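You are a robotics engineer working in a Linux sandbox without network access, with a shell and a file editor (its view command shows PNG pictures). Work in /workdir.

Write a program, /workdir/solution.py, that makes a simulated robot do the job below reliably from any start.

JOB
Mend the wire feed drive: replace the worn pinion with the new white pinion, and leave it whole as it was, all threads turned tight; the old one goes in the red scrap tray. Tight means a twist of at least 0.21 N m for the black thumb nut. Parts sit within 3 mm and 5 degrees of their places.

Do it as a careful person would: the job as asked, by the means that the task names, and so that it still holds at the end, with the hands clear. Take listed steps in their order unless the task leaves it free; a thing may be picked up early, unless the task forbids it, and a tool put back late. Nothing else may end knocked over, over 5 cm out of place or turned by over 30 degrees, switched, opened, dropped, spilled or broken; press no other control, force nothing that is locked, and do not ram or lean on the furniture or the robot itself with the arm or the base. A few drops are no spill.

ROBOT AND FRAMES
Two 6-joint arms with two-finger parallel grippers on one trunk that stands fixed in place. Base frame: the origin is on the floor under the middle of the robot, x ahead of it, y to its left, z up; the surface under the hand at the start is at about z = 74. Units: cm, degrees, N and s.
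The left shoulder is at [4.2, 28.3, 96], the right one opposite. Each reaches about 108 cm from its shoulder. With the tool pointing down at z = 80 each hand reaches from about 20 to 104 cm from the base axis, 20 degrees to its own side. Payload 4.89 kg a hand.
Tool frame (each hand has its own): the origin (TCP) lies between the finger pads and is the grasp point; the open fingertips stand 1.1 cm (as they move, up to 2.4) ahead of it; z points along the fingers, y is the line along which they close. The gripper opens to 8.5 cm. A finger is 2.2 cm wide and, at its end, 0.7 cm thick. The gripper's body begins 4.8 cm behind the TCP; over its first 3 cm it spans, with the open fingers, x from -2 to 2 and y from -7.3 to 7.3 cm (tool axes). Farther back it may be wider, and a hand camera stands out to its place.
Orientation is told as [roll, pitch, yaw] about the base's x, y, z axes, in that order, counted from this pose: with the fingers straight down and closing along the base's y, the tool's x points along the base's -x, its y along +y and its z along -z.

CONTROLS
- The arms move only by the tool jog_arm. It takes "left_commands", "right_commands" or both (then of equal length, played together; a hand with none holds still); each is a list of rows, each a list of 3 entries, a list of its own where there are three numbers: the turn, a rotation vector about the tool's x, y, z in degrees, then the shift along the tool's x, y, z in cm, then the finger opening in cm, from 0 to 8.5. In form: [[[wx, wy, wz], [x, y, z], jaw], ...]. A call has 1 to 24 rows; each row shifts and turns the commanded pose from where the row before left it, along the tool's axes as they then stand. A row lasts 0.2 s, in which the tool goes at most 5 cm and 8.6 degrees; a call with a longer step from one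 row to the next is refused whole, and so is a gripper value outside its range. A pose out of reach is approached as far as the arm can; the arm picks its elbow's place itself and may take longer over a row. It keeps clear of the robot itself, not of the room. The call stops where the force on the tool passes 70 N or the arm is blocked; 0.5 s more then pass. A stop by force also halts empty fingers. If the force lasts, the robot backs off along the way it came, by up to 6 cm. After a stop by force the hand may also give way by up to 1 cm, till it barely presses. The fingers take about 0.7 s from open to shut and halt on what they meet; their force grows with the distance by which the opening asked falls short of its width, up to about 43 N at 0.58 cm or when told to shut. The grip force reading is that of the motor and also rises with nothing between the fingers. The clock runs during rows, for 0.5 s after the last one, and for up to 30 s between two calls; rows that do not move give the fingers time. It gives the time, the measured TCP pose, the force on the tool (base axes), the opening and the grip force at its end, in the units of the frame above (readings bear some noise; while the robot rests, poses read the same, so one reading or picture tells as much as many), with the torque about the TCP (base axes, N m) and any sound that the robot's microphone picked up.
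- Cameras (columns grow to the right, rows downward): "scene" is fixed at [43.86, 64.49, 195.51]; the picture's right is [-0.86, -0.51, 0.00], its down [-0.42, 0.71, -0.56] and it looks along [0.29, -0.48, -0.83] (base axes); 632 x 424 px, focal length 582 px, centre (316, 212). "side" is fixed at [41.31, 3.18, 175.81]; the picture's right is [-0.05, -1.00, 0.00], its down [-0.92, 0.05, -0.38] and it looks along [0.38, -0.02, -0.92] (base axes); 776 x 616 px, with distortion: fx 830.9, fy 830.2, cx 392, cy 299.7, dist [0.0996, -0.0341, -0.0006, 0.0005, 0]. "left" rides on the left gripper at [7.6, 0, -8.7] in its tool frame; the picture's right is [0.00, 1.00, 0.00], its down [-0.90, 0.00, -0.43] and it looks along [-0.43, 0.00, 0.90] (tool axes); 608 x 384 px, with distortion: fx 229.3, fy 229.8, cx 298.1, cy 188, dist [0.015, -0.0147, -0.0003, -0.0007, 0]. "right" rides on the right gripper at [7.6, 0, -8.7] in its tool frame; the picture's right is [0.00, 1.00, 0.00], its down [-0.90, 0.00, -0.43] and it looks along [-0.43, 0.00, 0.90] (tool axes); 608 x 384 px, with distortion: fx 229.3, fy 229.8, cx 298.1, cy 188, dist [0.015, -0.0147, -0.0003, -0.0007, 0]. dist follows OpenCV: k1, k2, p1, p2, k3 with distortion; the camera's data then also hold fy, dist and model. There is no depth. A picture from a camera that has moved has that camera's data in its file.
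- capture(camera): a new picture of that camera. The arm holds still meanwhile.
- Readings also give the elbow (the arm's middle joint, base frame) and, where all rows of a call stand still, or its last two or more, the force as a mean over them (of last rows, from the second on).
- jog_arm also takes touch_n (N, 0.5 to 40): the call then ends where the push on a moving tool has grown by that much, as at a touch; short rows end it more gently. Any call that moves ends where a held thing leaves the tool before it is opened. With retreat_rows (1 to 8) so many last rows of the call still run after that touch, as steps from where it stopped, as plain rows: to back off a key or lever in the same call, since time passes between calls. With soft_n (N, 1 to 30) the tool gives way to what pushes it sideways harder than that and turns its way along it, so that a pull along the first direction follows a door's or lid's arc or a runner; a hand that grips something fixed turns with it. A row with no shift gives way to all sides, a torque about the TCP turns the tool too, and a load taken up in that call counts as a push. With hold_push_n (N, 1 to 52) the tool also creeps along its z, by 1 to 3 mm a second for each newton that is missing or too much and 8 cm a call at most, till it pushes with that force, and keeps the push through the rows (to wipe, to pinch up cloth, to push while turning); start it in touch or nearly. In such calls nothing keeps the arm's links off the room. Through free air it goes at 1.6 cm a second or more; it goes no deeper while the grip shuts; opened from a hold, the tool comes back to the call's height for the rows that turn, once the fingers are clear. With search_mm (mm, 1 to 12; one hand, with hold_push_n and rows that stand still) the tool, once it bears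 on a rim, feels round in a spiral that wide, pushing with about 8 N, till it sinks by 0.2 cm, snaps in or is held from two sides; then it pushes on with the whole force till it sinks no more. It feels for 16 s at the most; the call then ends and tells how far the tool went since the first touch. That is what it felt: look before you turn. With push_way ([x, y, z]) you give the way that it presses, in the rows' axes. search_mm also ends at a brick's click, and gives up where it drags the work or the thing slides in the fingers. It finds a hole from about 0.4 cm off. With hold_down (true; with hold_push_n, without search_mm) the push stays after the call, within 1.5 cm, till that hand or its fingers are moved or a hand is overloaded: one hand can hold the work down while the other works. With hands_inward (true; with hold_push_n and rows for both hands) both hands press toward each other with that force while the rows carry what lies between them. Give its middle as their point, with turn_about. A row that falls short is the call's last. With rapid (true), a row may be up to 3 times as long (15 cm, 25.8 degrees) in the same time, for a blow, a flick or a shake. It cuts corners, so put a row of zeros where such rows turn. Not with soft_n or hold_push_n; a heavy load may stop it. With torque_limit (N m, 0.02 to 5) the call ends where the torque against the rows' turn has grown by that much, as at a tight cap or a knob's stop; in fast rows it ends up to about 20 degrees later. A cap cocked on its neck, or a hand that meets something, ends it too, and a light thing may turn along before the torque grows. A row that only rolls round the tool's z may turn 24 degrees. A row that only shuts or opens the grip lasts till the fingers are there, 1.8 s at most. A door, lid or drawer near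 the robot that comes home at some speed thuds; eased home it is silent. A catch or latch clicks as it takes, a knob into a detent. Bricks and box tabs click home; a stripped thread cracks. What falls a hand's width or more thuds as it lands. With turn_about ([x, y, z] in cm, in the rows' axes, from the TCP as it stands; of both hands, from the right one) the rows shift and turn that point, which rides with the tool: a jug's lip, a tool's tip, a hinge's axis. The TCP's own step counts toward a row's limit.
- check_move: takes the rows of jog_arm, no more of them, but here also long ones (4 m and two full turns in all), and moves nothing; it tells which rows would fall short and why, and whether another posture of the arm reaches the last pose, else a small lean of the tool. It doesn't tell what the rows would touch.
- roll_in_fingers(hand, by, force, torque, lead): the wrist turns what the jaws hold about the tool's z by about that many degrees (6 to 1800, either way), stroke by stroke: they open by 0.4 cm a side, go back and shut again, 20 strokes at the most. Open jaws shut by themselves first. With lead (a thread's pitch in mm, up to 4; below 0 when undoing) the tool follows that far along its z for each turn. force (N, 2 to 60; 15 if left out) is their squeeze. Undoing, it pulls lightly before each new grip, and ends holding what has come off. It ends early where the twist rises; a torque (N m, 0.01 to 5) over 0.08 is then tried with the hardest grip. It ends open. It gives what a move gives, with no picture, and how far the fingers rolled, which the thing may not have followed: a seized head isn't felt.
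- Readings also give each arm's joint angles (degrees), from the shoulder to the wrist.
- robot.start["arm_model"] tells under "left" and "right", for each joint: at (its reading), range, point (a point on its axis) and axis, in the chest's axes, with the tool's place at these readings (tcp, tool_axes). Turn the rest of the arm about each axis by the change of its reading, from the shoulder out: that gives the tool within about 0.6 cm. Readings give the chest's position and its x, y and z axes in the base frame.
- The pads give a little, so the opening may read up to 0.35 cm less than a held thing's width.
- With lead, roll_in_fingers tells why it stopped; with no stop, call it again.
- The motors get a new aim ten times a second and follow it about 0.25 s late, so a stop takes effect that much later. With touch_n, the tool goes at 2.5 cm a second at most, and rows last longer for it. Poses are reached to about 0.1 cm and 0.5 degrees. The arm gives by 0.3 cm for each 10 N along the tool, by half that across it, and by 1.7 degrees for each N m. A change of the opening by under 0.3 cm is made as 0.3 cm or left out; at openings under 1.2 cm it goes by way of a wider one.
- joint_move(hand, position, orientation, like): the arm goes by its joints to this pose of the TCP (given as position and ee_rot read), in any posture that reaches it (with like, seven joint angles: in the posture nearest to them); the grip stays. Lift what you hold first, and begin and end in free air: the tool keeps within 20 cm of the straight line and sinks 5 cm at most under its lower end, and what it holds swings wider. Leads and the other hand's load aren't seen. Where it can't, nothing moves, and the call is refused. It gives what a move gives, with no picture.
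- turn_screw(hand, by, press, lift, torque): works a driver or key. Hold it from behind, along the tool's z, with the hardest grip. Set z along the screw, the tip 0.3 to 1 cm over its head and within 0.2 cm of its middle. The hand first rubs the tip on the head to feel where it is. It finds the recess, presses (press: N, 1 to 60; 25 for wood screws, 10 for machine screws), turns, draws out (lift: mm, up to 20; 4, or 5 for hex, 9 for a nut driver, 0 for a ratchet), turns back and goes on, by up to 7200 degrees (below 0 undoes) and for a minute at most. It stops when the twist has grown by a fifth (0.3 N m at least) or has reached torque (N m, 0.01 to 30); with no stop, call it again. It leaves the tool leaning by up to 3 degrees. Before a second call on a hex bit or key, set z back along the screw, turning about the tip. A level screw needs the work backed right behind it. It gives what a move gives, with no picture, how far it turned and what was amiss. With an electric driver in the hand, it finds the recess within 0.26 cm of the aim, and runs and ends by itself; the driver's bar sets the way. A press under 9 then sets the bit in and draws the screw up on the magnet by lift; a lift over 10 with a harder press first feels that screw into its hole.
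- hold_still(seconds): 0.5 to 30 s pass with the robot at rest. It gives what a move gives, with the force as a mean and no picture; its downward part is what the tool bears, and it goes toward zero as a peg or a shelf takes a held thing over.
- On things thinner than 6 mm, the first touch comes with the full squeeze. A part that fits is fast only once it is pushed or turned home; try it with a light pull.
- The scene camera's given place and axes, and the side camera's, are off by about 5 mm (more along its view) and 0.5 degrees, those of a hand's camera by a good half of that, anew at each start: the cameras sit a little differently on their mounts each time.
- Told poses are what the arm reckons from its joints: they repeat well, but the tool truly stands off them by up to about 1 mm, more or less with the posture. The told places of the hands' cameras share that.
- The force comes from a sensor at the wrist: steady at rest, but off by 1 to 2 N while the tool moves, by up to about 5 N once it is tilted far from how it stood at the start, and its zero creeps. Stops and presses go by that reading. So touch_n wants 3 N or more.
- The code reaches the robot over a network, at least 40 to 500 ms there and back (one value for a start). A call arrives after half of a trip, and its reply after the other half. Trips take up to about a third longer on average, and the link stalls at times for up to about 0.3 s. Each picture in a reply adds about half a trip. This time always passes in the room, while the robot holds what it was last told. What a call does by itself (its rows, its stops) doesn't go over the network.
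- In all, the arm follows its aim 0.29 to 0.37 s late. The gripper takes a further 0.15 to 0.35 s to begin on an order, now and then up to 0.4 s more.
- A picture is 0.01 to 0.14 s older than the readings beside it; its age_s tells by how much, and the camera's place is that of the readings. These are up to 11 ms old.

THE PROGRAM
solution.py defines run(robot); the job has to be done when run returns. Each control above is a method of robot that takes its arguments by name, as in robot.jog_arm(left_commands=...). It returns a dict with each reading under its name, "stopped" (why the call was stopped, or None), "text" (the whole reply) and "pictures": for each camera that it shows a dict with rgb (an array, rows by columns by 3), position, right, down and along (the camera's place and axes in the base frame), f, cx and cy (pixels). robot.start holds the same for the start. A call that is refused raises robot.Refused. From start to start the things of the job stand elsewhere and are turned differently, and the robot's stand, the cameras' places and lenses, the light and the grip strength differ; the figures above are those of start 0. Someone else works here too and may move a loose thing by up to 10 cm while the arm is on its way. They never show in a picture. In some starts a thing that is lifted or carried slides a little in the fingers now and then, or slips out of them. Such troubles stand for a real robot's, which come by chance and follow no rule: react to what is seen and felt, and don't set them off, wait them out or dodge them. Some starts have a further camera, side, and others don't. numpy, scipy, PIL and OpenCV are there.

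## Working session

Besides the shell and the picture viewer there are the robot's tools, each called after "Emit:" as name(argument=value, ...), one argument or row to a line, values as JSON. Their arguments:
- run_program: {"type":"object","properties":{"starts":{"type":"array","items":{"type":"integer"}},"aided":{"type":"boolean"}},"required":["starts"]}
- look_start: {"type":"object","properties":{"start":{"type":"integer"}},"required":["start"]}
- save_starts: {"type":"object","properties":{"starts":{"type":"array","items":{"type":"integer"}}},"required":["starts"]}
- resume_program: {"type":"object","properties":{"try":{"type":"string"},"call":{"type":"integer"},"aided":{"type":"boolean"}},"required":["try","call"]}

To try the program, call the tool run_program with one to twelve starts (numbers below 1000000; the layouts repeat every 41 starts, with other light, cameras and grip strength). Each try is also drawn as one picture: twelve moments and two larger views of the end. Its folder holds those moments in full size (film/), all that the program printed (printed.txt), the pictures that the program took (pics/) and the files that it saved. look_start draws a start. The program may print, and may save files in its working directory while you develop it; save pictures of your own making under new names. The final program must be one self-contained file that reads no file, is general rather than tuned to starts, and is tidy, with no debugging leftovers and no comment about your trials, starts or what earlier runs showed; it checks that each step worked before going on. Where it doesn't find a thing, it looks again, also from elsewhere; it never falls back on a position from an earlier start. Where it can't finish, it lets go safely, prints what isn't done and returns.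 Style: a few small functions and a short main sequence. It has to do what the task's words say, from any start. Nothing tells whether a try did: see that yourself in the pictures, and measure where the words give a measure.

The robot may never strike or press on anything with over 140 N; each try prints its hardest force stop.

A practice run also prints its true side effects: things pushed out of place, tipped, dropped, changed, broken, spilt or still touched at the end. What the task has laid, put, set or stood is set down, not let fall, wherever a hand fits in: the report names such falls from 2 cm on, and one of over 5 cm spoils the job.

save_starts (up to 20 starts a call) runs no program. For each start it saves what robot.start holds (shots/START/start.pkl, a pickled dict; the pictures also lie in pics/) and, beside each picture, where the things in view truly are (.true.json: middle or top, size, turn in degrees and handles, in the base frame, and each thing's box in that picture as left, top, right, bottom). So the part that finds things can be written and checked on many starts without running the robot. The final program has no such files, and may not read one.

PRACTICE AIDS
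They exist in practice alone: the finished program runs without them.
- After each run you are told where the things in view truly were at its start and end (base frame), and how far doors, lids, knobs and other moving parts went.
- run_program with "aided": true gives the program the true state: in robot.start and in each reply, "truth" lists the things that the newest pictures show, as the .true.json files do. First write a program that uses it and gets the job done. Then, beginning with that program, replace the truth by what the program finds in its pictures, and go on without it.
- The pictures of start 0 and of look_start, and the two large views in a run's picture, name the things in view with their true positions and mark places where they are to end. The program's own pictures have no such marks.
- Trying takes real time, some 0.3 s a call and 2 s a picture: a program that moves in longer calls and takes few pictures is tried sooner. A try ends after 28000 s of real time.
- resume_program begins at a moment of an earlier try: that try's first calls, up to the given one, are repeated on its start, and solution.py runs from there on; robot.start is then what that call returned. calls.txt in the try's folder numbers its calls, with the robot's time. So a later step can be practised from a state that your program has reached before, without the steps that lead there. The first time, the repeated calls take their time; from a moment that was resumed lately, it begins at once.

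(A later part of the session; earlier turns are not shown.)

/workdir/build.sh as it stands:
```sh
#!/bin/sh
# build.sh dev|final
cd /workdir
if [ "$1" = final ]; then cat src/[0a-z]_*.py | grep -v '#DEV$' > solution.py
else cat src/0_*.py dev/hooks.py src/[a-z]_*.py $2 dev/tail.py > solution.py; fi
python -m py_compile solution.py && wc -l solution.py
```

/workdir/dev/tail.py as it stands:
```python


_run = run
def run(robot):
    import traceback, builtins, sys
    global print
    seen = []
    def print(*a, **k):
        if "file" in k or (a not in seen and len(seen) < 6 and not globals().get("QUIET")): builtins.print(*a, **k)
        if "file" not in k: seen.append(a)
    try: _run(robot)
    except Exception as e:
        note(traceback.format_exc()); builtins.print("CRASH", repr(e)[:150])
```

```bash
cd /workdir; ./build.sh final; awk 'length>120' solution.py; sed -n 1,470p solution.py
```

```text
1212 solution.py
"""Mends the wire feed drive: strips it, scraps the worn pinion and builds it up with the white one.

Units are cm, degrees and N. Poses are 4 x 4 matrices, in the base frame unless told otherwise.
Things are found by their colour and then placed exactly by fitting their edges to a hand's picture.
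"""
from dataclasses import dataclass, replace
from itertools import product
from typing import NamedTuple

import cv2
import numpy as np
from numpy.linalg import inv, norm
from scipy.ndimage import label, maximum_filter1d
from scipy.spatial.distance import cdist
from scipy.spatial.transform import Rotation

# ------------------------------------------------------------------ geometry

DOWN = np.diag([-1.0, 1.0, -1.0, 1.0])


def pose(x=0.0, y=0.0, z=0.0, roll=0.0, pitch=0.0, yaw=0.0):
    T = np.eye(4)
    T[:3, :3] = Rotation.from_euler("xyz", [roll, pitch, yaw], degrees=True).as_matrix()
    T[:3, 3] = x, y, z
    return T


def numbers(T):
    """The six numbers that pose() takes."""
    return np.r_[T[:3, 3], Rotation.from_matrix(T[:3, :3]).as_euler("xyz", degrees=True)]


def apply(T, points):
    return np.asarray(points, float) @ T[:3, :3].T + T[:3, 3]


def apart(A, B):
    """The level distance between two poses."""
    return norm(A[:2, 3] - B[:2, 3])


def raised(T, z):
    """The pose, brought to height z."""
    return pose(z=z - T[2, 3]) @ T


def yaw_of(T):
    return np.degrees(np.arctan2(-T[0, 1], T[1, 1]))


def tilt_of(T):
    return np.degrees(np.arccos(np.clip(T[2, 2], -1, 1)))


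class Piece(NamedTuple):
    """A shape is a list of upright discs and boxes; those without height are mere markings."""
    is_round: bool
    centre: np.ndarray
    half: np.ndarray
    teeth: float = 0.0      # by which 15 teeth stand out of a disc


def disc(r, z0, z1, x=0.0, y=0.0, teeth=0.0):
    return Piece(True, np.array([x, y, (z0 + z1) / 2]), np.array([r, r, (z1 - z0) / 2]), teeth)


def ring(r, z, x=0.0, y=0.0):
    return disc(r, z, z, x, y)


def box(half_x, half_y, z0, z1, x=0.0, y=0.0):
    return Piece(False, np.array([x, y, (z0 + z1) / 2]), np.array([half_x, half_y, (z1 - z0) / 2]))


def mirrored(*pieces):
    """The pieces and their twins on the other side of the x axis."""
    return [piece._replace(centre=piece.centre * [1, side, 1]) for side in (-1, 1) for piece in pieces]


def solids(shape):
    return [piece for piece in shape if piece.half[2] > 0]


def entry(shape, origin, rays, margin):
    """Where each ray first enters the shape, in ray lengths (inf: never)."""
    is_round, centre, half, _ = (np.array(column)[:, None] for column in zip(*solids(shape)))
    start, half = origin - centre, half + margin
    rays = np.where(np.abs(rays) < 1e-9, 1e-9, rays)
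    near, far = ((-np.sign(rays) * half - start) / rays).max(2), ((np.sign(rays) * half - start) / rays).min(2)
    a, b = (rays[:, :2] ** 2).sum(1), start[:, 0, :2] @ rays[:, :2].T
    chord = np.sqrt(np.maximum(b * b - a * ((start[..., :2] ** 2).sum(2) - half[..., 0] ** 2), 0))
    near = np.where(is_round, np.maximum(near, (-b - chord) / a), near)
    far = np.where(is_round, np.minimum(far, (chord - b) / a), far)
    return np.where((near < far) & (near > 0), near, np.inf).min(0)


def depth(bodies, eye, rays, margin=0.0):
    """Where rays from the eye first meet one of the bodies. A body is a pair of shape and pose."""
    return np.min([entry(shape, apply(inv(T), eye), rays @ T[:3, :3], margin) for shape, T in bodies], axis=0)


def tops(bodies, points, margin=0.0):
    """The height of the highest body over or under each point (-inf: there is none)."""
    eye = points[0] + [0, 0, 1e4]
    return eye[2] + (points - eye)[:, 2] * depth(bodies, eye, points - eye, margin)


def edges(shape, eye=(99, 0, 0)):
    """Points on the shape's edges and outlines, with their tangents, for an eye in its frame."""
    points, tangents, lines = [], [], []
    for is_round, centre, half, teeth in shape:
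        up = half * [0, 0, 1]
        faces = [centre - up, centre + up] if half[2] else [centre]
        if is_round:
            a = np.linspace(0, 2 * np.pi, 90 if teeth else int(np.clip(half[0] * 32, 16, 64)), endpoint=False)
            loop = (half[0] + teeth * np.cos(7.5 * a[:, None]) ** 2) * np.c_[np.cos(a), np.sin(a), 0 * a]
            chords = np.roll(loop, 1, 0) - np.roll(loop, -1, 0)
            points += [face + loop for face in faces]
            tangents += [chords / norm(chords, axis=1)[:, None]] * len(faces)
            x, y, _ = eye - centre
            a = np.arctan2(y, x) + np.array([-1, 1]) * np.arccos(half[0] / max(half[0], np.hypot(x, y)))
            corners = half[0] * np.c_[np.cos(a), np.sin(a), 0 * a]
        else:
            corners = half * [[1, 1, 0], [1, -1, 0], [-1, -1, 0], [-1, 1, 0]]
            lines += [(face + corners[k], face + corners[k - 1]) for face in faces for k in range(4)]
        lines += [(faces[0] + corner, faces[1] + corner) for corner in corners if half[2]]
    starts, ends = np.transpose(lines, (1, 0, 2))
    lengths = norm(ends - starts, axis=1, keepdims=True)
    counts = np.clip(lengths // 0.2, 2, 40)
    line, k = np.nonzero(np.arange(40) < counts)
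    points.append(starts[line] + (ends - starts)[line] * (k[:, None] + 0.5) / counts[line])
    return np.vstack(points), np.vstack([*tangents, ((ends - starts) / lengths)[line]])


def rim(shape, T):
    """Points on the edges of the shape at T, without its teeth."""
    return apply(T, edges([piece._replace(teeth=0.0) for piece in shape])[0])


def bounds(shape, T):
    """The low and the high corner of the box round the shape at T."""
    points = rim(shape, T)
    return points.min(0), points.max(0)


def rested(shape, T, z):
    """The pose, raised or sunk until the shape's lowest point is at height z."""
    return pose(z=z - bounds(shape, T)[0][2]) @ T


def distance(shape, points):
    """How near the points come to the shape; below zero inside it."""
    nearest = np.inf
    for is_round, centre, half, _ in solids(shape):
        out = np.abs(points - centre)
        out = np.c_[norm(out[:, :2], axis=1), out[:, 2]] - half[1:] if is_round else out - half
        nearest = min(nearest, (norm(np.maximum(out, 0), axis=1) + np.minimum(out.max(1), 0)).min())
    return nearest


def gap(body, others):
    """The least gap between a body and the others."""
    return min(distance(shape, apply(inv(T) @ U, np.vstack([other[0].centre, edges(solids(other))[0]])))
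               for each in others for (shape, T), (other, U) in ((body, each), (each, body)))


def gripper(opening):
    """The fingers, the palm and the camera in the tool's frame, a little oversize."""
    tip = np.sqrt(5.715 ** 2 - (opening / 2 - 0.48) ** 2) - 3.35
    return [box(3.8, 3.8, -16, -6.6), box(2.2, 3.0, -12, -6.6, x=7.6)] + mirrored(
        box(1.15, 0.42, tip - 3.8, tip, y=opening / 2 + 0.33), box(0.9, 0.5, tip - 4, tip - 0.7, y=opening / 2 + 1.0),
        box(1.8, 1.0, -8, tip - 3.7, y=opening / 2 + 1.05), box(1.6, 2.1, -8, tip - 4.7, y=opening / 2 + 2.8))


# -------------------------------------------------------------------- seeing

MAT = np.array([64.0, 100.0, 84.0])


def colour_masks(rgb):
    """Which pixels show which colour, with the light's cast taken out by way of the green mat."""
    rgb = cv2.GaussianBlur(rgb, (0, 0), 0.9) + 1
    hue, sat, _ = cv2.split(cv2.cvtColor(rgb, cv2.COLOR_RGB2HSV))
    green = rgb[(np.abs(hue - 145) < 45) & (sat > 0.18)]
    if len(green) > 2000:
        rgb = (rgb * MAT / MAT[1] / np.median(green / green[:, 1:2], axis=0)).astype(np.float32)
    hue, sat, value = cv2.split(cv2.cvtColor(rgb, cv2.COLOR_RGB2HSV))

    def tinted(middle, span, least):
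        return (np.abs((hue - middle + 180) % 360 - 180) < span) & (sat > least)

    mat = tinted(154, 24, 0.22)
    lit, window = mat & (value > 30), (61, 61)
    light = cv2.blur(np.where(lit, value, 0.01 * np.median(value)), window) / cv2.blur(np.where(lit, 1, 0.01), window)
    brown = tinted(23, 14, 0.3)
    return {"mat": mat, "red": tinted(-2, 14, 0.5), "brass": tinted(62, 29, 0.4), "brown": brown,
            "blue": tinted(222, 20, 0.35), "steel": (sat < 0.2) | brown,
            "black": ~mat & (sat < 0.35) & (value < 0.95 * light) | (value < 0.33 * light),
            "white": (sat < 0.2) & (value > 0.6 * light)}


def grain_of(rgb):
    """Which way an edge runs through each pixel, as a vector of twice its angle that is as long as it is clear."""
    doubled = ((cv2.Sobel(rgb, -1, 1, 0) + 1j * cv2.Sobel(rgb, -1, 0, 1)) ** 2).sum(2) / 64
    doubled /= np.maximum(np.abs(doubled), 3 * (rgb.mean(2) + 15))
    return cv2.GaussianBlur(np.dstack([doubled.real, doubled.imag]), (0, 0), 0.7)


class View:
    """One picture of a hand's camera, with the hand that stands in it."""

    def __init__(self, picture, tool, opening, correction):
        self.rgb = picture["rgb"].astype(np.float32)
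        self.size = np.array(self.rgb.shape[1::-1])
        self.colours, self.grain = colour_masks(self.rgb), grain_of(self.rgb)
        self.lens = np.array([[picture["f"], 0, picture["cx"]],
                              [0, picture.get("fy", picture["f"]), picture["cy"]], [0, 0, 1]])
        self.distortion = np.array(picture.get("dist", np.zeros(5)), float)
        told = np.eye(4)
        told[:3] = np.c_[picture["right"], picture["down"], picture["along"], picture["position"]]
        self.correction, self.camera = correction, told @ correction
        self.eye = self.camera[:3, 3]
        self.hand = (gripper(opening), tool)

    def project(self, points):
        seen = apply(inv(self.camera), points)
        x, y = (seen[:, :2] / np.maximum(seen[:, 2:], 1e-3)).T
        k1, k2, p1, p2, k3 = self.distortion
        r2 = np.minimum(x * x + y * y, 3.0)
        k = 1 + r2 * (k1 + r2 * (k2 + r2 * k3))
        x, y = x * k + 2 * p1 * x * y + p2 * (r2 + 2 * x * x), y * k + p1 * (r2 + 2 * y * y) + 2 * p2 * x * y
        return np.c_[x, y, np.ones(len(x))] @ self.lens[:2].T

    def rays(self, pixels):
        flat = cv2.undistortPoints(np.asarray(pixels, float).reshape(-1, 1, 2), self.lens, self.distortion)[:, 0]
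        return np.c_[flat, np.ones(len(flat))] @ self.camera[:3, :3].T

    def shows(self, points, bodies, margin=-0.02):
        """Which of the points lie in the picture, hidden neither by the hand nor by the bodies."""
        pixels = self.project(points)
        inside = ((pixels > 6) & (pixels < self.size - 6)).all(1)
        return inside & (depth([self.hand, *bodies], self.eye, points - self.eye, margin) > 0.999)

    def sample(self, image, points):
        x, y = np.clip(self.project(points).round(), 0, self.size - 1).astype(int).T
        return image[y, x]

    def patches(self, colour, z, bridge=0.3):
        """The patches of a colour as rectangles at height z: (pose with y along its length, length, width)."""
        size = max(1, int(bridge * self.lens[0, 0] / (self.eye[2] - z))) | 1
        mask = cv2.morphologyEx(self.colours[colour].astype(np.uint8), cv2.MORPH_OPEN, np.ones((3, 3)))
        mask = cv2.morphologyEx(mask, cv2.MORPH_CLOSE, cv2.getStructuringElement(cv2.MORPH_ELLIPSE, (size, size)))
        for outline in cv2.findContours(mask, cv2.RETR_CCOMP, cv2.CHAIN_APPROX_NONE)[0]:
            rays = self.rays(outline)
            if cv2.contourArea(outline, True) < -20 and rays[:, 2].max() < -0.2:
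                flat = self.eye[:2] + rays[:, :2] * (z - self.eye[2]) / rays[:, 2:]
                (x, y), sides, angle = cv2.minAreaRect(flat.astype(np.float32))
                yield pose(x, y, z, yaw=angle - 90 * (sides[0] > sides[1])), max(sides), min(sides)

    def outline(self, shape, T, others):
        """The shape's visible edge points, their pixels, their normals there, and the length that each stands for."""
        points, tangents = edges(shape, apply(inv(T), self.eye))
        pixels = self.project(apply(T, points))
        along = self.project(apply(T, points + 0.01 * tangents)) - pixels
        keep = self.shows(apply(T, points), [(shape, T), *others]) & (norm(along, axis=1) > 0.01)
        points, pixels, along = points[keep], pixels[keep], along[keep]
        crowd = np.exp(-cdist(pixels, pixels, "sqeuclidean") / 4).sum(1)
        return points, pixels, along[:, ::-1] * [1, -1] / norm(along, axis=1)[:, None], 1 / crowd

    def discount(self, bodies):
        """Wipes the edges of things that are known, so that nothing else is seen in them."""
        for shape, T in bodies:
            _, pixels, normals, _ = self.outline(shape, T, bodies)
            for pixel, along in zip(pixels, 4 * normals[:, ::-1] * [1, -1]):
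                cv2.line(self.grain, *np.round([pixel - along, pixel + along]).astype(int), (0, 0), 2)

    def support(self, shape, T, others, shifts):
        """How much of the shape's outline lies along edges in the picture, for each level shift of it."""
        points, pixels, normals, lengths = self.outline(shape, T, others)
        if not len(points):
            return np.zeros(len(shifts))
        points = apply(T, points)
        slopes = [self.project(points + step) - self.project(points - step) for step in np.eye(3)[:2]]
        at = (pixels + np.tensordot(shifts / 2, slopes, 1)).astype(np.float32)
        doubled = (normals @ [1, 1j]) ** 2
        wanted = np.c_[doubled.real, doubled.imag] * lengths[:, None]
        return np.tensordot(cv2.remap(self.grain, at, None, cv2.INTER_LINEAR), wanted) - 0.2 * lengths.sum()

    def match(self, pixels, normals, reach):
        """Where the picture has an edge along each normal, in pixels from the given one, and how clearly (0 to 1)."""
        offsets = np.arange(-reach - 1, reach + 1.01, 0.5)
        at = (pixels[:, None] + offsets[:, None] * normals[:, None]).astype(np.float32)
        colour = cv2.remap(self.rgb, at, None, cv2.INTER_CUBIC, borderMode=cv2.BORDER_REPLICATE)
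        step = norm(colour[:, 2:] - colour[:, :-2], axis=2)
        peak = (step[:, 1:-1] >= step[:, :-2]) & (step[:, 1:-1] > step[:, 2:])
        best = (peak * np.sqrt(step[:, 1:-1]) * np.exp(-(offsets[2:-2] / (1.2 * reach)) ** 2)).argmax(1)
        rows = np.arange(len(best))
        a, b, c = (step[rows, best + k] for k in range(3))
        clarity = peak[rows, best] * b / np.sqrt(colour[rows, best + 2].mean(1).clip(0) + 15) / 2
        return offsets[2 + best] + 0.25 * np.clip((a - c) / (a - 2 * b + c - 1e-6), -1, 1), np.minimum(clarity, 1) ** 2


def best_shifted(views, shape, poses):
    """Of these poses, each shifted about on a level grid, the one that the views support best, after its support."""
    shifts = np.mgrid[-2:2.1:0.2, -2:2.1:0.2].reshape(2, -1).T
    supports = np.array([sum(view.support(shape, T, [], shifts) for view in views) for T in poses])
    k, shift = np.unravel_index(supports.argmax(), supports.shape)
    return supports.max(), pose(*shifts[shift]) @ poses[k]


def fit(views, shape, start, spread, reaches, others=()):
    """Fits a shape's edges to the views; gives its pose, the camera's correction, and the length found and sought.

    spread tells how far off the start may be: six numbers for the pose (base axes), then six for the camera.
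    reaches tells, round by round, how many pixels far an edge is looked for.
    """
    spread = np.r_[spread, np.zeros(12 - len(spread))]
    free, x = np.flatnonzero(spread), np.zeros(12)
    pivot = pose(*apply(start, shape[0].centre))

    def moved(x):
        return pivot @ pose(*x[:6]) @ inv(pivot) @ start

    def placed(view, x):
        return view.camera @ inv(view.camera @ pose(*x[6:])) @ moved(x)

    for reach in reaches:
        normal, pull = np.diag(spread[free] ** -2.0), -x[free] / spread[free] ** 2
        found = sought = 0.0
        for view in views:
            points, pixels, normals, lengths = view.outline(shape, placed(view, x), others)
            if len(points):
                miss, clarity = view.match(pixels, normals, reach)
                nudged = [view.project(apply(placed(view, x + 1e-4 * np.eye(12)[k]), points)) for k in free]
                slopes = ((nudged - pixels) * normals).sum(2) / 1e-4
                weight = 2 * lengths * clarity / (1 + (miss / (0.35 * reach)) ** 2) / reach ** 2
                normal, pull = normal + (slopes * weight) @ slopes.T, pull + slopes @ (weight * miss)
                found, sought = found + lengths @ (clarity * np.exp(-(miss / 1.2) ** 2)), sought + lengths.sum()
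        x[free] += np.linalg.solve(normal, pull)
    return moved(x), pose(*x[6:]), found, sought

# ---------------------------------------------------------------- the things

# The drive's frame lies on the table under the pinion's shaft, with x toward the motor.
PLATE = [box(6.73, 9.7, 0, 7.07, x=2.17)]
FRAME = PLATE + mirrored(
    disc(1.51, 7.8, 9.11, 6.72, 3.81), box(0.83, 0.83, 7, 9.39, 2.07, 8.14),                # idler, inlet post
    ring(0.49, 7.09, -3.61, 8.83), ring(0.49, 7.09, 8.03, 8.83))                            # screw heads
FITTINGS = [
    disc(0.33, 7, 9.9), box(4.2, 2.7, 0, 6, x=13),                                          # shaft, motor
    box(1.1, 1.0, 7, 8, x=3.45), box(0.55, 0.32, 8, 9.9, x=3.45)] + mirrored(               # the guide's post
    disc(1.7, 7, 7.85, y=3.2), disc(0.62, 7, 10.3, y=3.2), disc(0.36, 7, 12.8, y=3.2),      # gear, arbor, stud
    disc(1.5, 7, 9, 6.72, 3.81), box(0.6, 2.0, 7, 7.7, 6.72, 5.9),                          # idler, its arm
    disc(0.55, 7.7, 8.2, 6.72, 7.2), box(0.3, 1.85, 8.1, 8.7, 2.07, 7.95))                  # pivot, inlet tube
CARD = [box(10, 24, 0, 6, x=8.5), box(9, 24, 6, 28, x=10.5)]    # room for the instruction card, from its foot on
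TRAY = [box(5, 7, 0, 0.4), *[box(0.15, 7, 0, 3, x=x) for x in (-4.85, 4.85)], *mirrored(box(5, 0.15, 0, 3, y=6.85))]
TRAY_LABEL = [box(0.3, 3.5, 0.8, 2.2, x=-5)]

NUT = [disc(1.38, 0.5, 1.6), disc(0.9, 0, 0.5), ring(0.41, 0), ring(0.41, 1.6)]
BAR = [box(1.5, 5.2, 0, 1), *mirrored(ring(0.46, 0, y=3.2), ring(0.46, 1, y=3.2))]
ROLLER = [disc(1.96, 0, 1.42), disc(1.16, 1.42, 2.43), ring(0.72, 0), ring(0.72, 2.43),
          ring(1.45, 1.42), ring(1.73, 1.42), ring(1.96, 0.6), ring(1.96, 0.82)]
GUIDE = [box(1.14, 0.9, 0, 2.33), box(0.59, 0.89, 0, 1, x=-1.73), box(0.68, 0.43, 0, 0), box(0.68, 0.43, 2.33, 2.33)]
CAP = [disc(0.91, 0, 1.23), ring(0.4, 0)]
HUB = [disc(0.92, 0.8, 1.9), ring(0.42, 0), ring(0.42, 1.9)]
WORN_PINION, NEW_PINION = [disc(1.42, 0, 0.8), *HUB], [disc(1.42, 0, 0.8, teeth=0.25), *HUB]

TABLE = 74.0
PLATE_TOP, BAR_TOP, TRAY_FLOOR = 7.05, 11.4, 0.4
LOW, CLEAR = 4.5, 13.8      # over the table: above all loose parts, and above all of the drive
TRAVEL = 17.5               # over the table: the tool's height on its way
ROUND = tuple(range(0, 360, 30))


@dataclass(eq=False)
class Part:
    """A loose part. Its frame lies in its underside, on the axis of its bore."""
    name: str
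    colour: str
    shape: list
    seat: np.ndarray            # its place in the drive's frame
    grip: np.ndarray            # the tool's pose in its frame
    width: float                # between the fingers
    turns: tuple                # about its axis, that leave it as it is
    rests: tuple                # roll and pitch with which it can lie if it is not upright
    pose: np.ndarray = None     # where it was last known to be
    settled: bool = True        # in its place as it should be
    misses: tuple = ()          # the tool's poses in the tries that failed since it was last lifted
    searches: int = 0           # made in vain since it was last seen

    @property
    def body(self):
        return self.shape, self.pose


def make_parts():
    """The drive's parts in the order in which they come off, and the new pinion."""
    def grip(z, yaw):
        return pose(z=z, yaw=yaw) @ DOWN

    def pair(part):
        return [replace(part, name=f"{side} {part.name}", seat=pose(y=y) @ part.seat)
                for side, y in (("right", -3.2), ("left", 3.2))]

    over = (0, 90), (0, 180)
    nut = Part("thumb nut", "black", NUT, pose(z=BAR_TOP), grip(2.62, 0), 2.7, ROUND, over)
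    bar = Part("bearing bar", "red", BAR, pose(z=10.4), grip(2.52, 90), 3.0, (0, 180), ((0, -90),))
    roller = Part("feed roller", "steel", ROLLER, pose(z=7.9), grip(3.88, 90), 2.28, ROUND, (*over, (0, 128)))
    guide = Part("wire guide", "brass", GUIDE, pose(3.45, 0, 8.0), grip(3.0, 0), 1.82, (0,),
                 (*over, (90, 0), (-90, 0), (0, -90), (0, -132)))
    cap = Part("cap", "blue", CAP, pose(z=9.0), grip(2.52, 90), 1.88, ROUND, over)
    worn = Part("worn pinion", "brown", WORN_PINION, pose(z=7.1), grip(3.32, 90), 1.85, ROUND, (*over, (0, 114)))
    new = Part("white pinion", "white", NEW_PINION, pose(z=7.1, yaw=15), grip(3.32, 75), 1.85,
               tuple(range(0, 360, 24)), worn.rests, settled=False)
    return [*pair(nut), bar, *pair(roller), guide, cap, worn], new


class Bench:
    """What is known of the table: the poses of the things on it, and the bare places."""

    def __init__(self, parts):
        self.parts, self.places = parts, []
        self.drive = self.card = self.tray = None

    @property
    def table(self):
        return TABLE if self.drive is None else self.drive[2, 3]

    def bodies(self, but=None):
        """All that can hide something or be run into."""
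        fixed = [(FRAME + FITTINGS, self.drive), (CARD, self.card), (TRAY + TRAY_LABEL, self.tray)]
        return [(shape, T) for shape, T in fixed + [p.body for p in self.parts if p is not but] if T is not None]

    def floor(self, points, part):
        """The height of what the part could lie on at each point: the table, the plate, the tray or the bar."""
        bars = [p.body for p in self.parts if p.colour == "red" and p is not part]
        flats = [(shape, T) for shape, T in [(PLATE, self.drive), (TRAY[:1], self.tray), *bars] if T is not None]
        return np.maximum(tops(flats, points), self.table)

    def on_table(self, part):
        return part.pose is not None and part.pose[2, 3] < self.table + PLATE_TOP - 2

    def near_drive(self, T, margin):
        return distance(PLATE, apply(inv(self.drive), [T[:3, 3]]) * [1, 1, 0]) <= margin

    def over_tray(self, T):
        return self.tray is not None and (np.abs(apply(inv(self.tray), T[:3, 3])[:2]) < (4.7, 6.7)).all()

    def over_seat(self, part):
        """How far up its post the part sits (inf: it is not on its post)."""
        seat = self.drive @ part.seat
        turned = min(abs(yaw_of(inv(seat) @ part.pose @ pose(yaw=turn))) for turn in part.turns) * (len(part.turns) < 3)
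        on_post = apart(seat, part.pose) < 0.3 and tilt_of(part.pose) < 5 and turned < 5
        return abs((part.pose - seat)[2, 3]) if on_post else np.inf


def whole_drive(parts):
    """The shape that the assembled drive shows from above."""
    shown = [p for p in parts if p.colour in ("black", "red", "brass")]
    return FRAME + [piece._replace(centre=apply(p.seat, piece.centre)) for p in shown for piece in p.shape]


# ------------------------------------------------------------------- the arm

class Trouble(Exception):
    """A step went wrong; a fresh look and another try may mend it."""


class OutOfReach(Trouble):
```

```bash
cd /workdir; sed -n 470,850p solution.py
```

```text
class OutOfReach(Trouble):
    """This hand cannot see or take a part; the other one may."""


def hand_pose(x, y, z, yaw=0.0, pitch=0.0, roll=0.0):
    return pose(x, y, z, roll, pitch, yaw) @ DOWN


def between(A, B, length, angle=8):
    """The tool's poses on its way from A to B, no further apart than this length and angle."""
    a, b = numbers(A @ DOWN), numbers(B @ DOWN)
    count = max(norm((b - a)[:3]) / length, norm((b - a)[3:]) / angle, 1)
    return [pose(*each) @ DOWN for each in np.linspace(a, b, int(np.ceil(count)) + 1)]


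class Arm:
    def __init__(self, robot, side):
        self.robot, self.side, self.outward = robot, side, 1 if side == "left" else -1
        self.other = None
        self.correction = np.eye(4)     # from the camera's told place to its true one
        self.part = self.hold = None    # what the fingers carry, and its pose in the tool's frame
        self.least_width = 0.0          # below which they have lost it
        self.sounds = []
        self.read(robot.start)
        self.home, self.jaw = self.tool, self.width

    def read(self, reply):
        self.tool = pose(*reply[f"{self.side}_position"], *reply[f"{self.side}_ee_rot"]) @ DOWN
        self.width = reply[f"{self.side}_grip_width"]
        self.twist = reply[f"{self.side}_wrist_torque"][2]
        self.stopped = reply.get("stopped") or ""
        self.sounds.append(reply.get("heard") or "")

    def ask(self, control, **arguments):
        try:
            return control(**arguments)
        except self.robot.Refused as refusal:
            raise Trouble(f"the robot refused: {refusal}")

    def steps(self, goals, length, angle=8):
        """The steps that lead by way of these poses, each a pose in the tool's frame."""
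        way = [self.tool]
        for goal in goals:
            way += between(way[-1], goal, length, angle)[1:]
        return [inv(A) @ B for A, B in zip(way, way[1:])]

    def commands(self, steps):
        turns = Rotation.from_matrix([step[:3, :3] for step in steps]).as_rotvec(degrees=True)
        rows = [[turn.tolist(), step[:3, 3].tolist(), float(min(self.jaw, 8.5))] for turn, step in zip(turns, steps)]
        return {f"{self.side}_commands": rows}

    def reaches(self, goal):
        text = self.ask(self.robot.check_move, **self.commands(self.steps([goal], 30, 60)))["text"]
        return "fall short" not in text

    def play(self, steps, **options):
        """Plays steps and tells whether they were stopped."""
        for first in range(0, len(steps), 24):
            self.read(self.ask(self.robot.jog_arm, **self.commands(steps[first:first + 24]), **options))
            if self.part and (self.width < self.least_width or "left the tool" in self.stopped):
                raise Trouble(f"the {self.forget_part().name} slipped from the fingers")
            if self.stopped:
                return True
        return False

    def forget_part(self):
        part, self.part = self.part, None
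        part.pose = self.tool @ self.hold
        return part

    def move(self, *goals, within=0.4):
        """Goes through free air by way of the given poses, and eases into the last."""
        for way in (goals, goals[-1:]):
            *steps, last = self.steps(way, 2.5 if self.part else 4.0)
            most = pose(*0.6 * numbers(last))
            if self.play([*steps, most, inv(most) @ last, np.eye(4)]):
                break
            if norm((self.tool - goals[-1])[:3, 3]) < within:
                return
        raise Trouble(f"the {self.side} hand did not get to {goals[-1][:3, 3].round()}")

    def feel(self, goal, force):
        """Goes slowly toward a pose until it meets that force. Tells whether it did."""
        return self.play(self.steps([goal], 0.3), touch_n=force)

    def spin(self, degrees, sink=0.0, per_row=24.0, **options):
        """Rolls clockwise as seen from above while it sinks. Gives the degrees rolled."""
        rows, before = max(1, int(np.ceil(abs(degrees) / per_row))), yaw_of(self.tool)
        self.play([pose(z=sink / rows, yaw=degrees / rows)] * rows, **options)
        return before - yaw_of(self.tool)

    def grip(self, opening):
        self.jaw = opening
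        self.play([np.eye(4)])

    def travel(self, goal, z, within=0.4):
        """Goes to a pose, and on the way keeps at height z or over it."""
        rise = [raised(self.tool, z)] if self.tool[2, 3] < z - 0.3 else []
        self.move(*rise, *([raised(goal, z)] if goal[2, 3] < z else []), goal, within=within)

    def look_from(self, goal, z):
        self.jaw = 8.5
        self.travel(goal, z, within=np.inf)
        picture = self.ask(self.robot.capture, camera=self.side)["pictures"][self.side]
        return View(picture, self.tool, self.width, self.correction)


# ------------------------------------------------------------------- finding

FINGERTIPS = 2.38   # shut, ahead of the tool's origin
SEARCH = [(-12, 0), (2, 17), (2, -17), (-24, 16), (-24, -16), (-10, 36), (-10, -34), (8, 0)]


def survey(arm, bench, places):
    """Wide views of the table from these places, one after the other."""
    for x, y in places:
        yield arm.look_from(hand_pose(x, y, bench.table + 32, pitch=-15), bench.table + TRAVEL)


def drive_in(view, shape):
    """The drive's pose if the view shows it, going by its red bar."""
    guesses = [raised(T, TABLE) @ pose(yaw=turn) for T, length, width in view.patches("red", TABLE + BAR_TOP, 3.5)
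               if 8.5 < length < 12.5 and width < 6.5 for turn in (0, 180)]
    fits = [fit([view], shape, T, (1, 1, 0.5, 0, 0, 10), (9, 7, 5, 4, 3, 2, 2)) for T in guesses]
    fits = [(found, T) for T, _, found, sought in fits if found > max(0.35 * sought, 25)]
    return max(fits, key=lambda pair: pair[0])[1] if fits else None


def tray_in(view, table):
    """The tray's pose if the view shows it whole."""
    for T, length, width in view.patches("red", table + 3, 1.0):
        corners = apply(T, [[-5, -7, 0], [-5, 7, 0], [5, -7, 0], [5, 7, 0]])
        if 12.5 < length < 17.5 and 8.5 < width < 13 and view.shows(corners, []).all():
            return fit([view], TRAY, raised(T, table), (1, 1, 0, 0, 0, 8), (9, 6, 4, 3, 2))[0]
    return None


def card_in(views, drive):
    """The pose of the instruction card's foot: the stretch behind the drive along which the mat is cut off."""
    feet = product(range(14, 31), range(-20, 21, 2), range(-24, 25, 3))
    poses = drive @ np.array([pose(x, y, yaw=yaw) for x, y, yaw in feet])

    def bare(x, ys):
        return sum(view.sample(view.colours["mat"], poses[:, :3] @ [x, y, 0, 1]) * 1 for view, y in product(views, ys))

    along, beside = range(-20, 21, 2), (-26, -24, -22, 22, 24, 26)
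    return poses[np.argmax(bare(-1, along) - bare(1, along) + bare(1, beside))]


def views_round(arm, T, yaws):
    x, y, z = T[:3, 3] + [0, 0, TRAVEL]
    return [arm.look_from(hand_pose(x, y + 2.5 * (-1) ** k, z + 0.5, yaw), z) for k, yaw in enumerate(yaws)]


def calibrate(arm, views, shape, T):
    """Learns from views all round a thing both where it is and where the camera sits on the hand."""
    spread = (1, 1, 0, 0, 0, 3, 0.3, 0.3, 0.3, 0.4, 0.4, 0.4)
    start = np.mean([best_shifted([view], shape, [T])[1] for view in views], axis=0)
    T, correction, found, sought = fit(views, shape, start, spread, (16, 16, 12, 12, 9, 9, 7, 5, 4, 3, 2, 2, 2))
    if found <= 0.45 * sought:
        raise Trouble(f"the {arm.side} camera's views do not agree")
    arm.correction = views[0].correction @ correction
    return T


def find_drive(arm, bench):
    """Finds the drive by eye and its height by touch."""
    shape = whole_drive(bench.parts)
    for view in survey(arm, bench, [(66, 12), (66, 32), (66, -8), (54, 12), (76, 22)]):
        T = drive_in(view, shape)
        if T is not None:
            break
    else:
        raise Trouble("the drive was not found")
    views = views_round(arm, raised(T, TABLE), (-135, -45, 45, 130))
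    T = calibrate(arm, views, shape, raised(T, TABLE))
    tips_on_bar = T @ hand_pose(0, 0, BAR_TOP + FINGERTIPS, 90)
    arm.grip(0.0)
    arm.travel(pose(z=2) @ tips_on_bar, TABLE + TRAVEL)
    if not arm.feel(pose(z=-2) @ tips_on_bar, 4):
        raise Trouble("the drive was not felt where it was seen")
    bench.drive = calibrate(arm, views, shape, pose(z=(arm.tool - tips_on_bar)[2, 3]) @ T)
    bench.card = card_in(views, bench.drive)
    arm.move(raised(arm.tool, bench.table + TRAVEL))
    for part in bench.parts:
        if part.settled:
            part.pose = bench.drive @ part.seat
    return True


def find_tray(arm, bench):
    """Finds the tray. The first time, the hand also learns from it where its camera sits."""
    x, y = (bench.drive @ pose(0, 30 * arm.outward) if bench.tray is None else bench.tray)[:2, 3]
    for view in survey(arm, bench, [(x - 8, y), (x - 8, y - 15), (x - 8, y + 15), (x - 20, y)]):
        T = tray_in(view, bench.table)
        if T is not None:
            bench.tray = calibrate(arm, views_round(arm, T, (-120, -40, 40, 120)), TRAY, T) if bench.tray is None else T
            return True
    raise Trouble("the tray was not found")


def find_bare_places(arm, bench):
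    """Notes where the mat in front of the drive is bare."""
    view = arm.look_from(bench.drive @ hand_pose(-16, 0, TRAVEL + 8), bench.table + TRAVEL)
    patch = np.mgrid[-3:3.1:0.3, -3:3.1:0.3, 0:1].reshape(3, -1).T
    places = [bench.drive @ pose(x, y) for x in range(-28, -13, 2) for y in range(-24, 33, 2)]
    bench.places = [T for T in places
                    if (view.sample(view.colours["mat"], apply(T, patch)) & view.shows(apply(T, patch), [])).all()]


def spots(view, bench, part):
    """Places 3 cm apart, each on its floor, where the view shows the part's colour on nothing that is known."""
    grid = np.mgrid[-45:25:0.25, -60:60:0.25, 0:1]
    points = apply(bench.drive, grid.reshape(3, -1).T)
    points[:, 2] = bench.floor(points, part) + 1
    seen = view.sample(view.colours[part.colour], points)
    seen[seen] = view.shows(points[seen], bench.bodies(but=part), 0.5)
    on_drive = points[:, 2] > bench.table + PLATE_TOP
    lumps = label((seen & ~on_drive).reshape(grid.shape[1:]))[0].ravel()
    seen &= on_drive | (np.bincount(lumps)[lumps] < 1200)
    cells, counts = np.unique(np.round(points[seen] / (3, 3, 0.1)) * (3, 3, 0.1), axis=0, return_counts=True)
    return {(x, y, z - 1) for x, y, z in cells[counts > 7]}


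def lying_poses(part):
    """For each way in which the part can lie on a level floor: its poses, with its middle over the origin."""
    span = norm(np.subtract(*bounds(part.shape, np.eye(4))))
    for roll, pitch in ((0, 0), *part.rests):
        T = pose(roll=roll, pitch=pitch)
        low, high = bounds(part.shape, T)
        if pitch % 180 or len(part.turns) < 3:
            yaws = np.arange(0, 360, 50 / span)
        else:
            yaws = range(0, 24, 4) if part.shape[0].teeth else [0]
        yield [pose(yaw=yaw) @ pose(*-(low + high)[:2] / 2, -low[2]) @ T for yaw in yaws]


def leaning_poses(part, T):
    """Poses near T that a part may take where it leans on something."""
    middle, floor = pose(*apply(T, part.shape[0].centre)), bounds(part.shape, T)[0][2]
    return [rested(part.shape, middle @ pose(roll=roll, pitch=pitch) @ inv(middle) @ T, floor + rise)
            for roll, pitch, rise in product(range(-30, 31, 15), range(-30, 31, 15), (0, 0.8))]


def can_lie(bench, part, T):
    """Whether the part would neither float at T nor stick in something."""
    others = bench.bodies(but=part)
    ground = max(bench.table, *tops(others, apply(T, [part.shape[0].centre]), 0.5))
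    return bounds(part.shape, T)[0][2] < ground + 1.3 and gap((part.shape, T), others) > -0.5


def guesses(views, bench, part, near):
    """The likeliest poses of the part near a place, each with its spread and the trust that it deserves."""
    turn = 10 * (part.turns != ROUND)
    yield bench.drive @ part.seat, (0.1, 0.1, 0.5, 0, 0, turn), 1.3
    places = [pose(*spot) for spot in set().union(*[spots(view, bench, part) for view in views])]
    ranked = [best_shifted(views, part.shape, place @ np.array(poses))
              for place, poses in product(places, lying_poses(part)) if apart(place, near) < 8]
    tried = []
    for _, T in sorted(ranked, key=lambda pair: -pair[0]):
        if len(tried) < 8 and all(norm(T - other) > 0.6 for other in tried) and can_lie(bench, part, T):
            tried.append(T)
            yield T, (0.3, 0.3, 0.03, 0, 0, 10 * (tilt_of(T) % 180 > 1) or turn), 1.0
            if gap((part.shape, T), bench.bodies(but=part)) < 0.3:
                _, T = best_shifted(views, part.shape, leaning_poses(part, T))
                if can_lie(bench, part, T):
                    yield T, (0.3, 0.3, 0.3, 8, 8, 8), 0.85


def colours_seen(view, part, T, others):
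    """Whether the part's colour is seen, for each pixel that it would cover at T, and for each pixel round those."""
    corners = view.project(apply(T, edges(part.shape)[0]))
    low, high = np.clip([corners.min(0) - 8, corners.max(0) + 8], 0, view.size - 1).astype(int)
    pixels = np.mgrid[low[0]:high[0] + 1, low[1]:high[1] + 1].reshape(2, -1).T
    rays = view.rays(pixels)
    rest = depth([view.hand, *others], view.eye, rays)
    inner, outer = (depth([(part.shape, T)], view.eye, rays, margin) < rest for margin in (0, 0.6))
    coloured = view.colours[part.colour][pixels[:, 1], pixels[:, 0]]
    return coloured[inner], coloured[outer & ~inner]


def rate(views, bench, part, start, spread, trust):
    """Fits the part to the views. Gives a score, above zero if it is believable, and the pose."""
    others = bench.bodies(but=part)
    T, _, found, sought = fit(views, part.shape, start, spread, (5, 4, 3, 2, 2), others)
    if sought < 15:
        return 0.0, T
    colours = [colours_seen(view, part, T, others) for view in views]
    inner, outer = (np.concatenate([[0], *each]) for each in zip(*colours))
    support = sum(view.support(part.shape, T, others, np.zeros((1, 2)))[0] for view in views)
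    score = found + support - 0.5 * sought + 0.6 * np.sqrt(len(inner)) * (inner.mean() - outer.mean())
    return score * trust * (inner.mean() > 0.4), T


def part_in(views, bench, part, near):
    """The part's pose if the views show it near a place."""
    for view in views:
        view.discount(bench.bodies(but=part))
    ratings = [rate(views, bench, part, *guess) for guess in guesses(views, bench, part, near)]
    score, T = max(ratings, key=lambda pair: pair[0])
    return T if score > 0 else None


def leads(arm, bench, part):
    """Where to look closely for a part: where it was last, then where wide views show its colour, low places first."""
    last, places = bench.drive if part.pose is None else part.pose, []
    if part.pose is not None:
        yield last
    for x, y in SEARCH:
        view = arm.look_from(bench.drive @ hand_pose(x, arm.outward * y, TRAVEL + 8), bench.table + TRAVEL)
        places = sorted(places + [pose(*spot) for spot in spots(view, bench, part)], key=lambda T: apart(T, last))
        yield from (T for T in places if T[2, 3] < bench.table + LOW)
    yield from places


def close_views(arm, bench, part, T):
    """Views from both sides of a place, low where there is room; after a miss, from elsewhere than before."""
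    back = max(apply(inv(bench.card), T[:3, 3])[0] + 7, 0) + 3 * (len(part.misses) % 3)
    stands = [hand_pose(T[0, 3] - back, T[1, 3] + side, bench.table + 10) for side in (5, -5)]
    if any(bench.near_drive(T, 9) or not arm.reaches(T) for T in stands):
        stands = [raised(T, bench.table + TRAVEL) for T in stands]
    return [arm.look_from(stands[0], bench.table + TRAVEL), arm.look_from(stands[1], stands[1][2, 3])]


def inspect(arm, bench, part, near):
    """Looks closely for a part near a place, and for neighbours that have moved. Tells whether it is there."""
    views = close_views(arm, bench, part, near)
    for other in bench.parts:
        if other is not part and bench.on_table(other) and apart(other.pose, near) < 10:
            if rate(views, bench, other, other.pose, (0.3, 0.3, 0.03), 1.0)[0] <= 0:
                other.pose = None
    T = part_in(views, bench, part, near)
    if T is None:
        return False
    part.pose = T
    for other in bench.parts:
        if other.pose is None and bench.on_table(part):
            other.pose = part_in(views, bench, other, T)
    return True


def find(arm, bench, part):
    """Finds where a part is and how it lies. After four misses it looks everywhere else instead."""
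    looked = [part.pose] if len(part.misses) % 5 == 4 and part.pose is not None else []
    for lead in leads(arm, bench, part):
        if all(apart(lead, T) > 5 for T in looked):
            looked.append(lead)
            if inspect(arm, bench, part, lead) and (apart(part.pose, lead) < 4 or inspect(arm, bench, part, part.pose)):
                part.searches = 0
                return True
    part.misses, part.searches = (*part.misses, arm.tool), part.searches + 1
    raise OutOfReach(f"the {arm.side} hand did not find the {part.name}")


# ------------------------------------------------------------------ handling

YAW_LIMIT = 135
PLAY = 1.1                      # by which the fingers are wider than a part as they come
LEAD, THREAD = 0.125, 2200      # of the nuts: cm a turn, and degrees from first thread to tight
TIGHT, FIRM = 0.26, 0.38        # N m: the least twist that will do, and the one aimed at
WOBBLE = [(r * np.cos(a), r * np.sin(a)) for r, count in ((0, 1), (0.17, 6), (0.32, 10))
          for a in np.arange(count) * 2 * np.pi / count]


def room(bench, part, tool, width):
    """The gap that the open hand has at this pose, up to 1 cm."""
    return min(gap((gripper(width + PLAY), tool), bench.bodies(but=part)), 1.0)


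def times_missed(part, tool):
    return sum(norm(tool - T) < 1.5 for T in part.misses)


def proper_grasp(arm, bench, part):
    """The tool's pose for the grip with which the part is put in, if it can be had."""
    usual = yaw_of(bench.drive @ part.seat @ part.grip)
    tools = [part.pose @ pose(yaw=turn) @ part.grip for turn in part.turns]
    tools.sort(key=lambda tool: abs(yaw_of(tool) - usual))
    if bench.over_seat(part) < 1.5:
        return tools[0]
    if tilt_of(part.pose) > 1 or part.pose[2, 3] > bench.table + 0.6:
```

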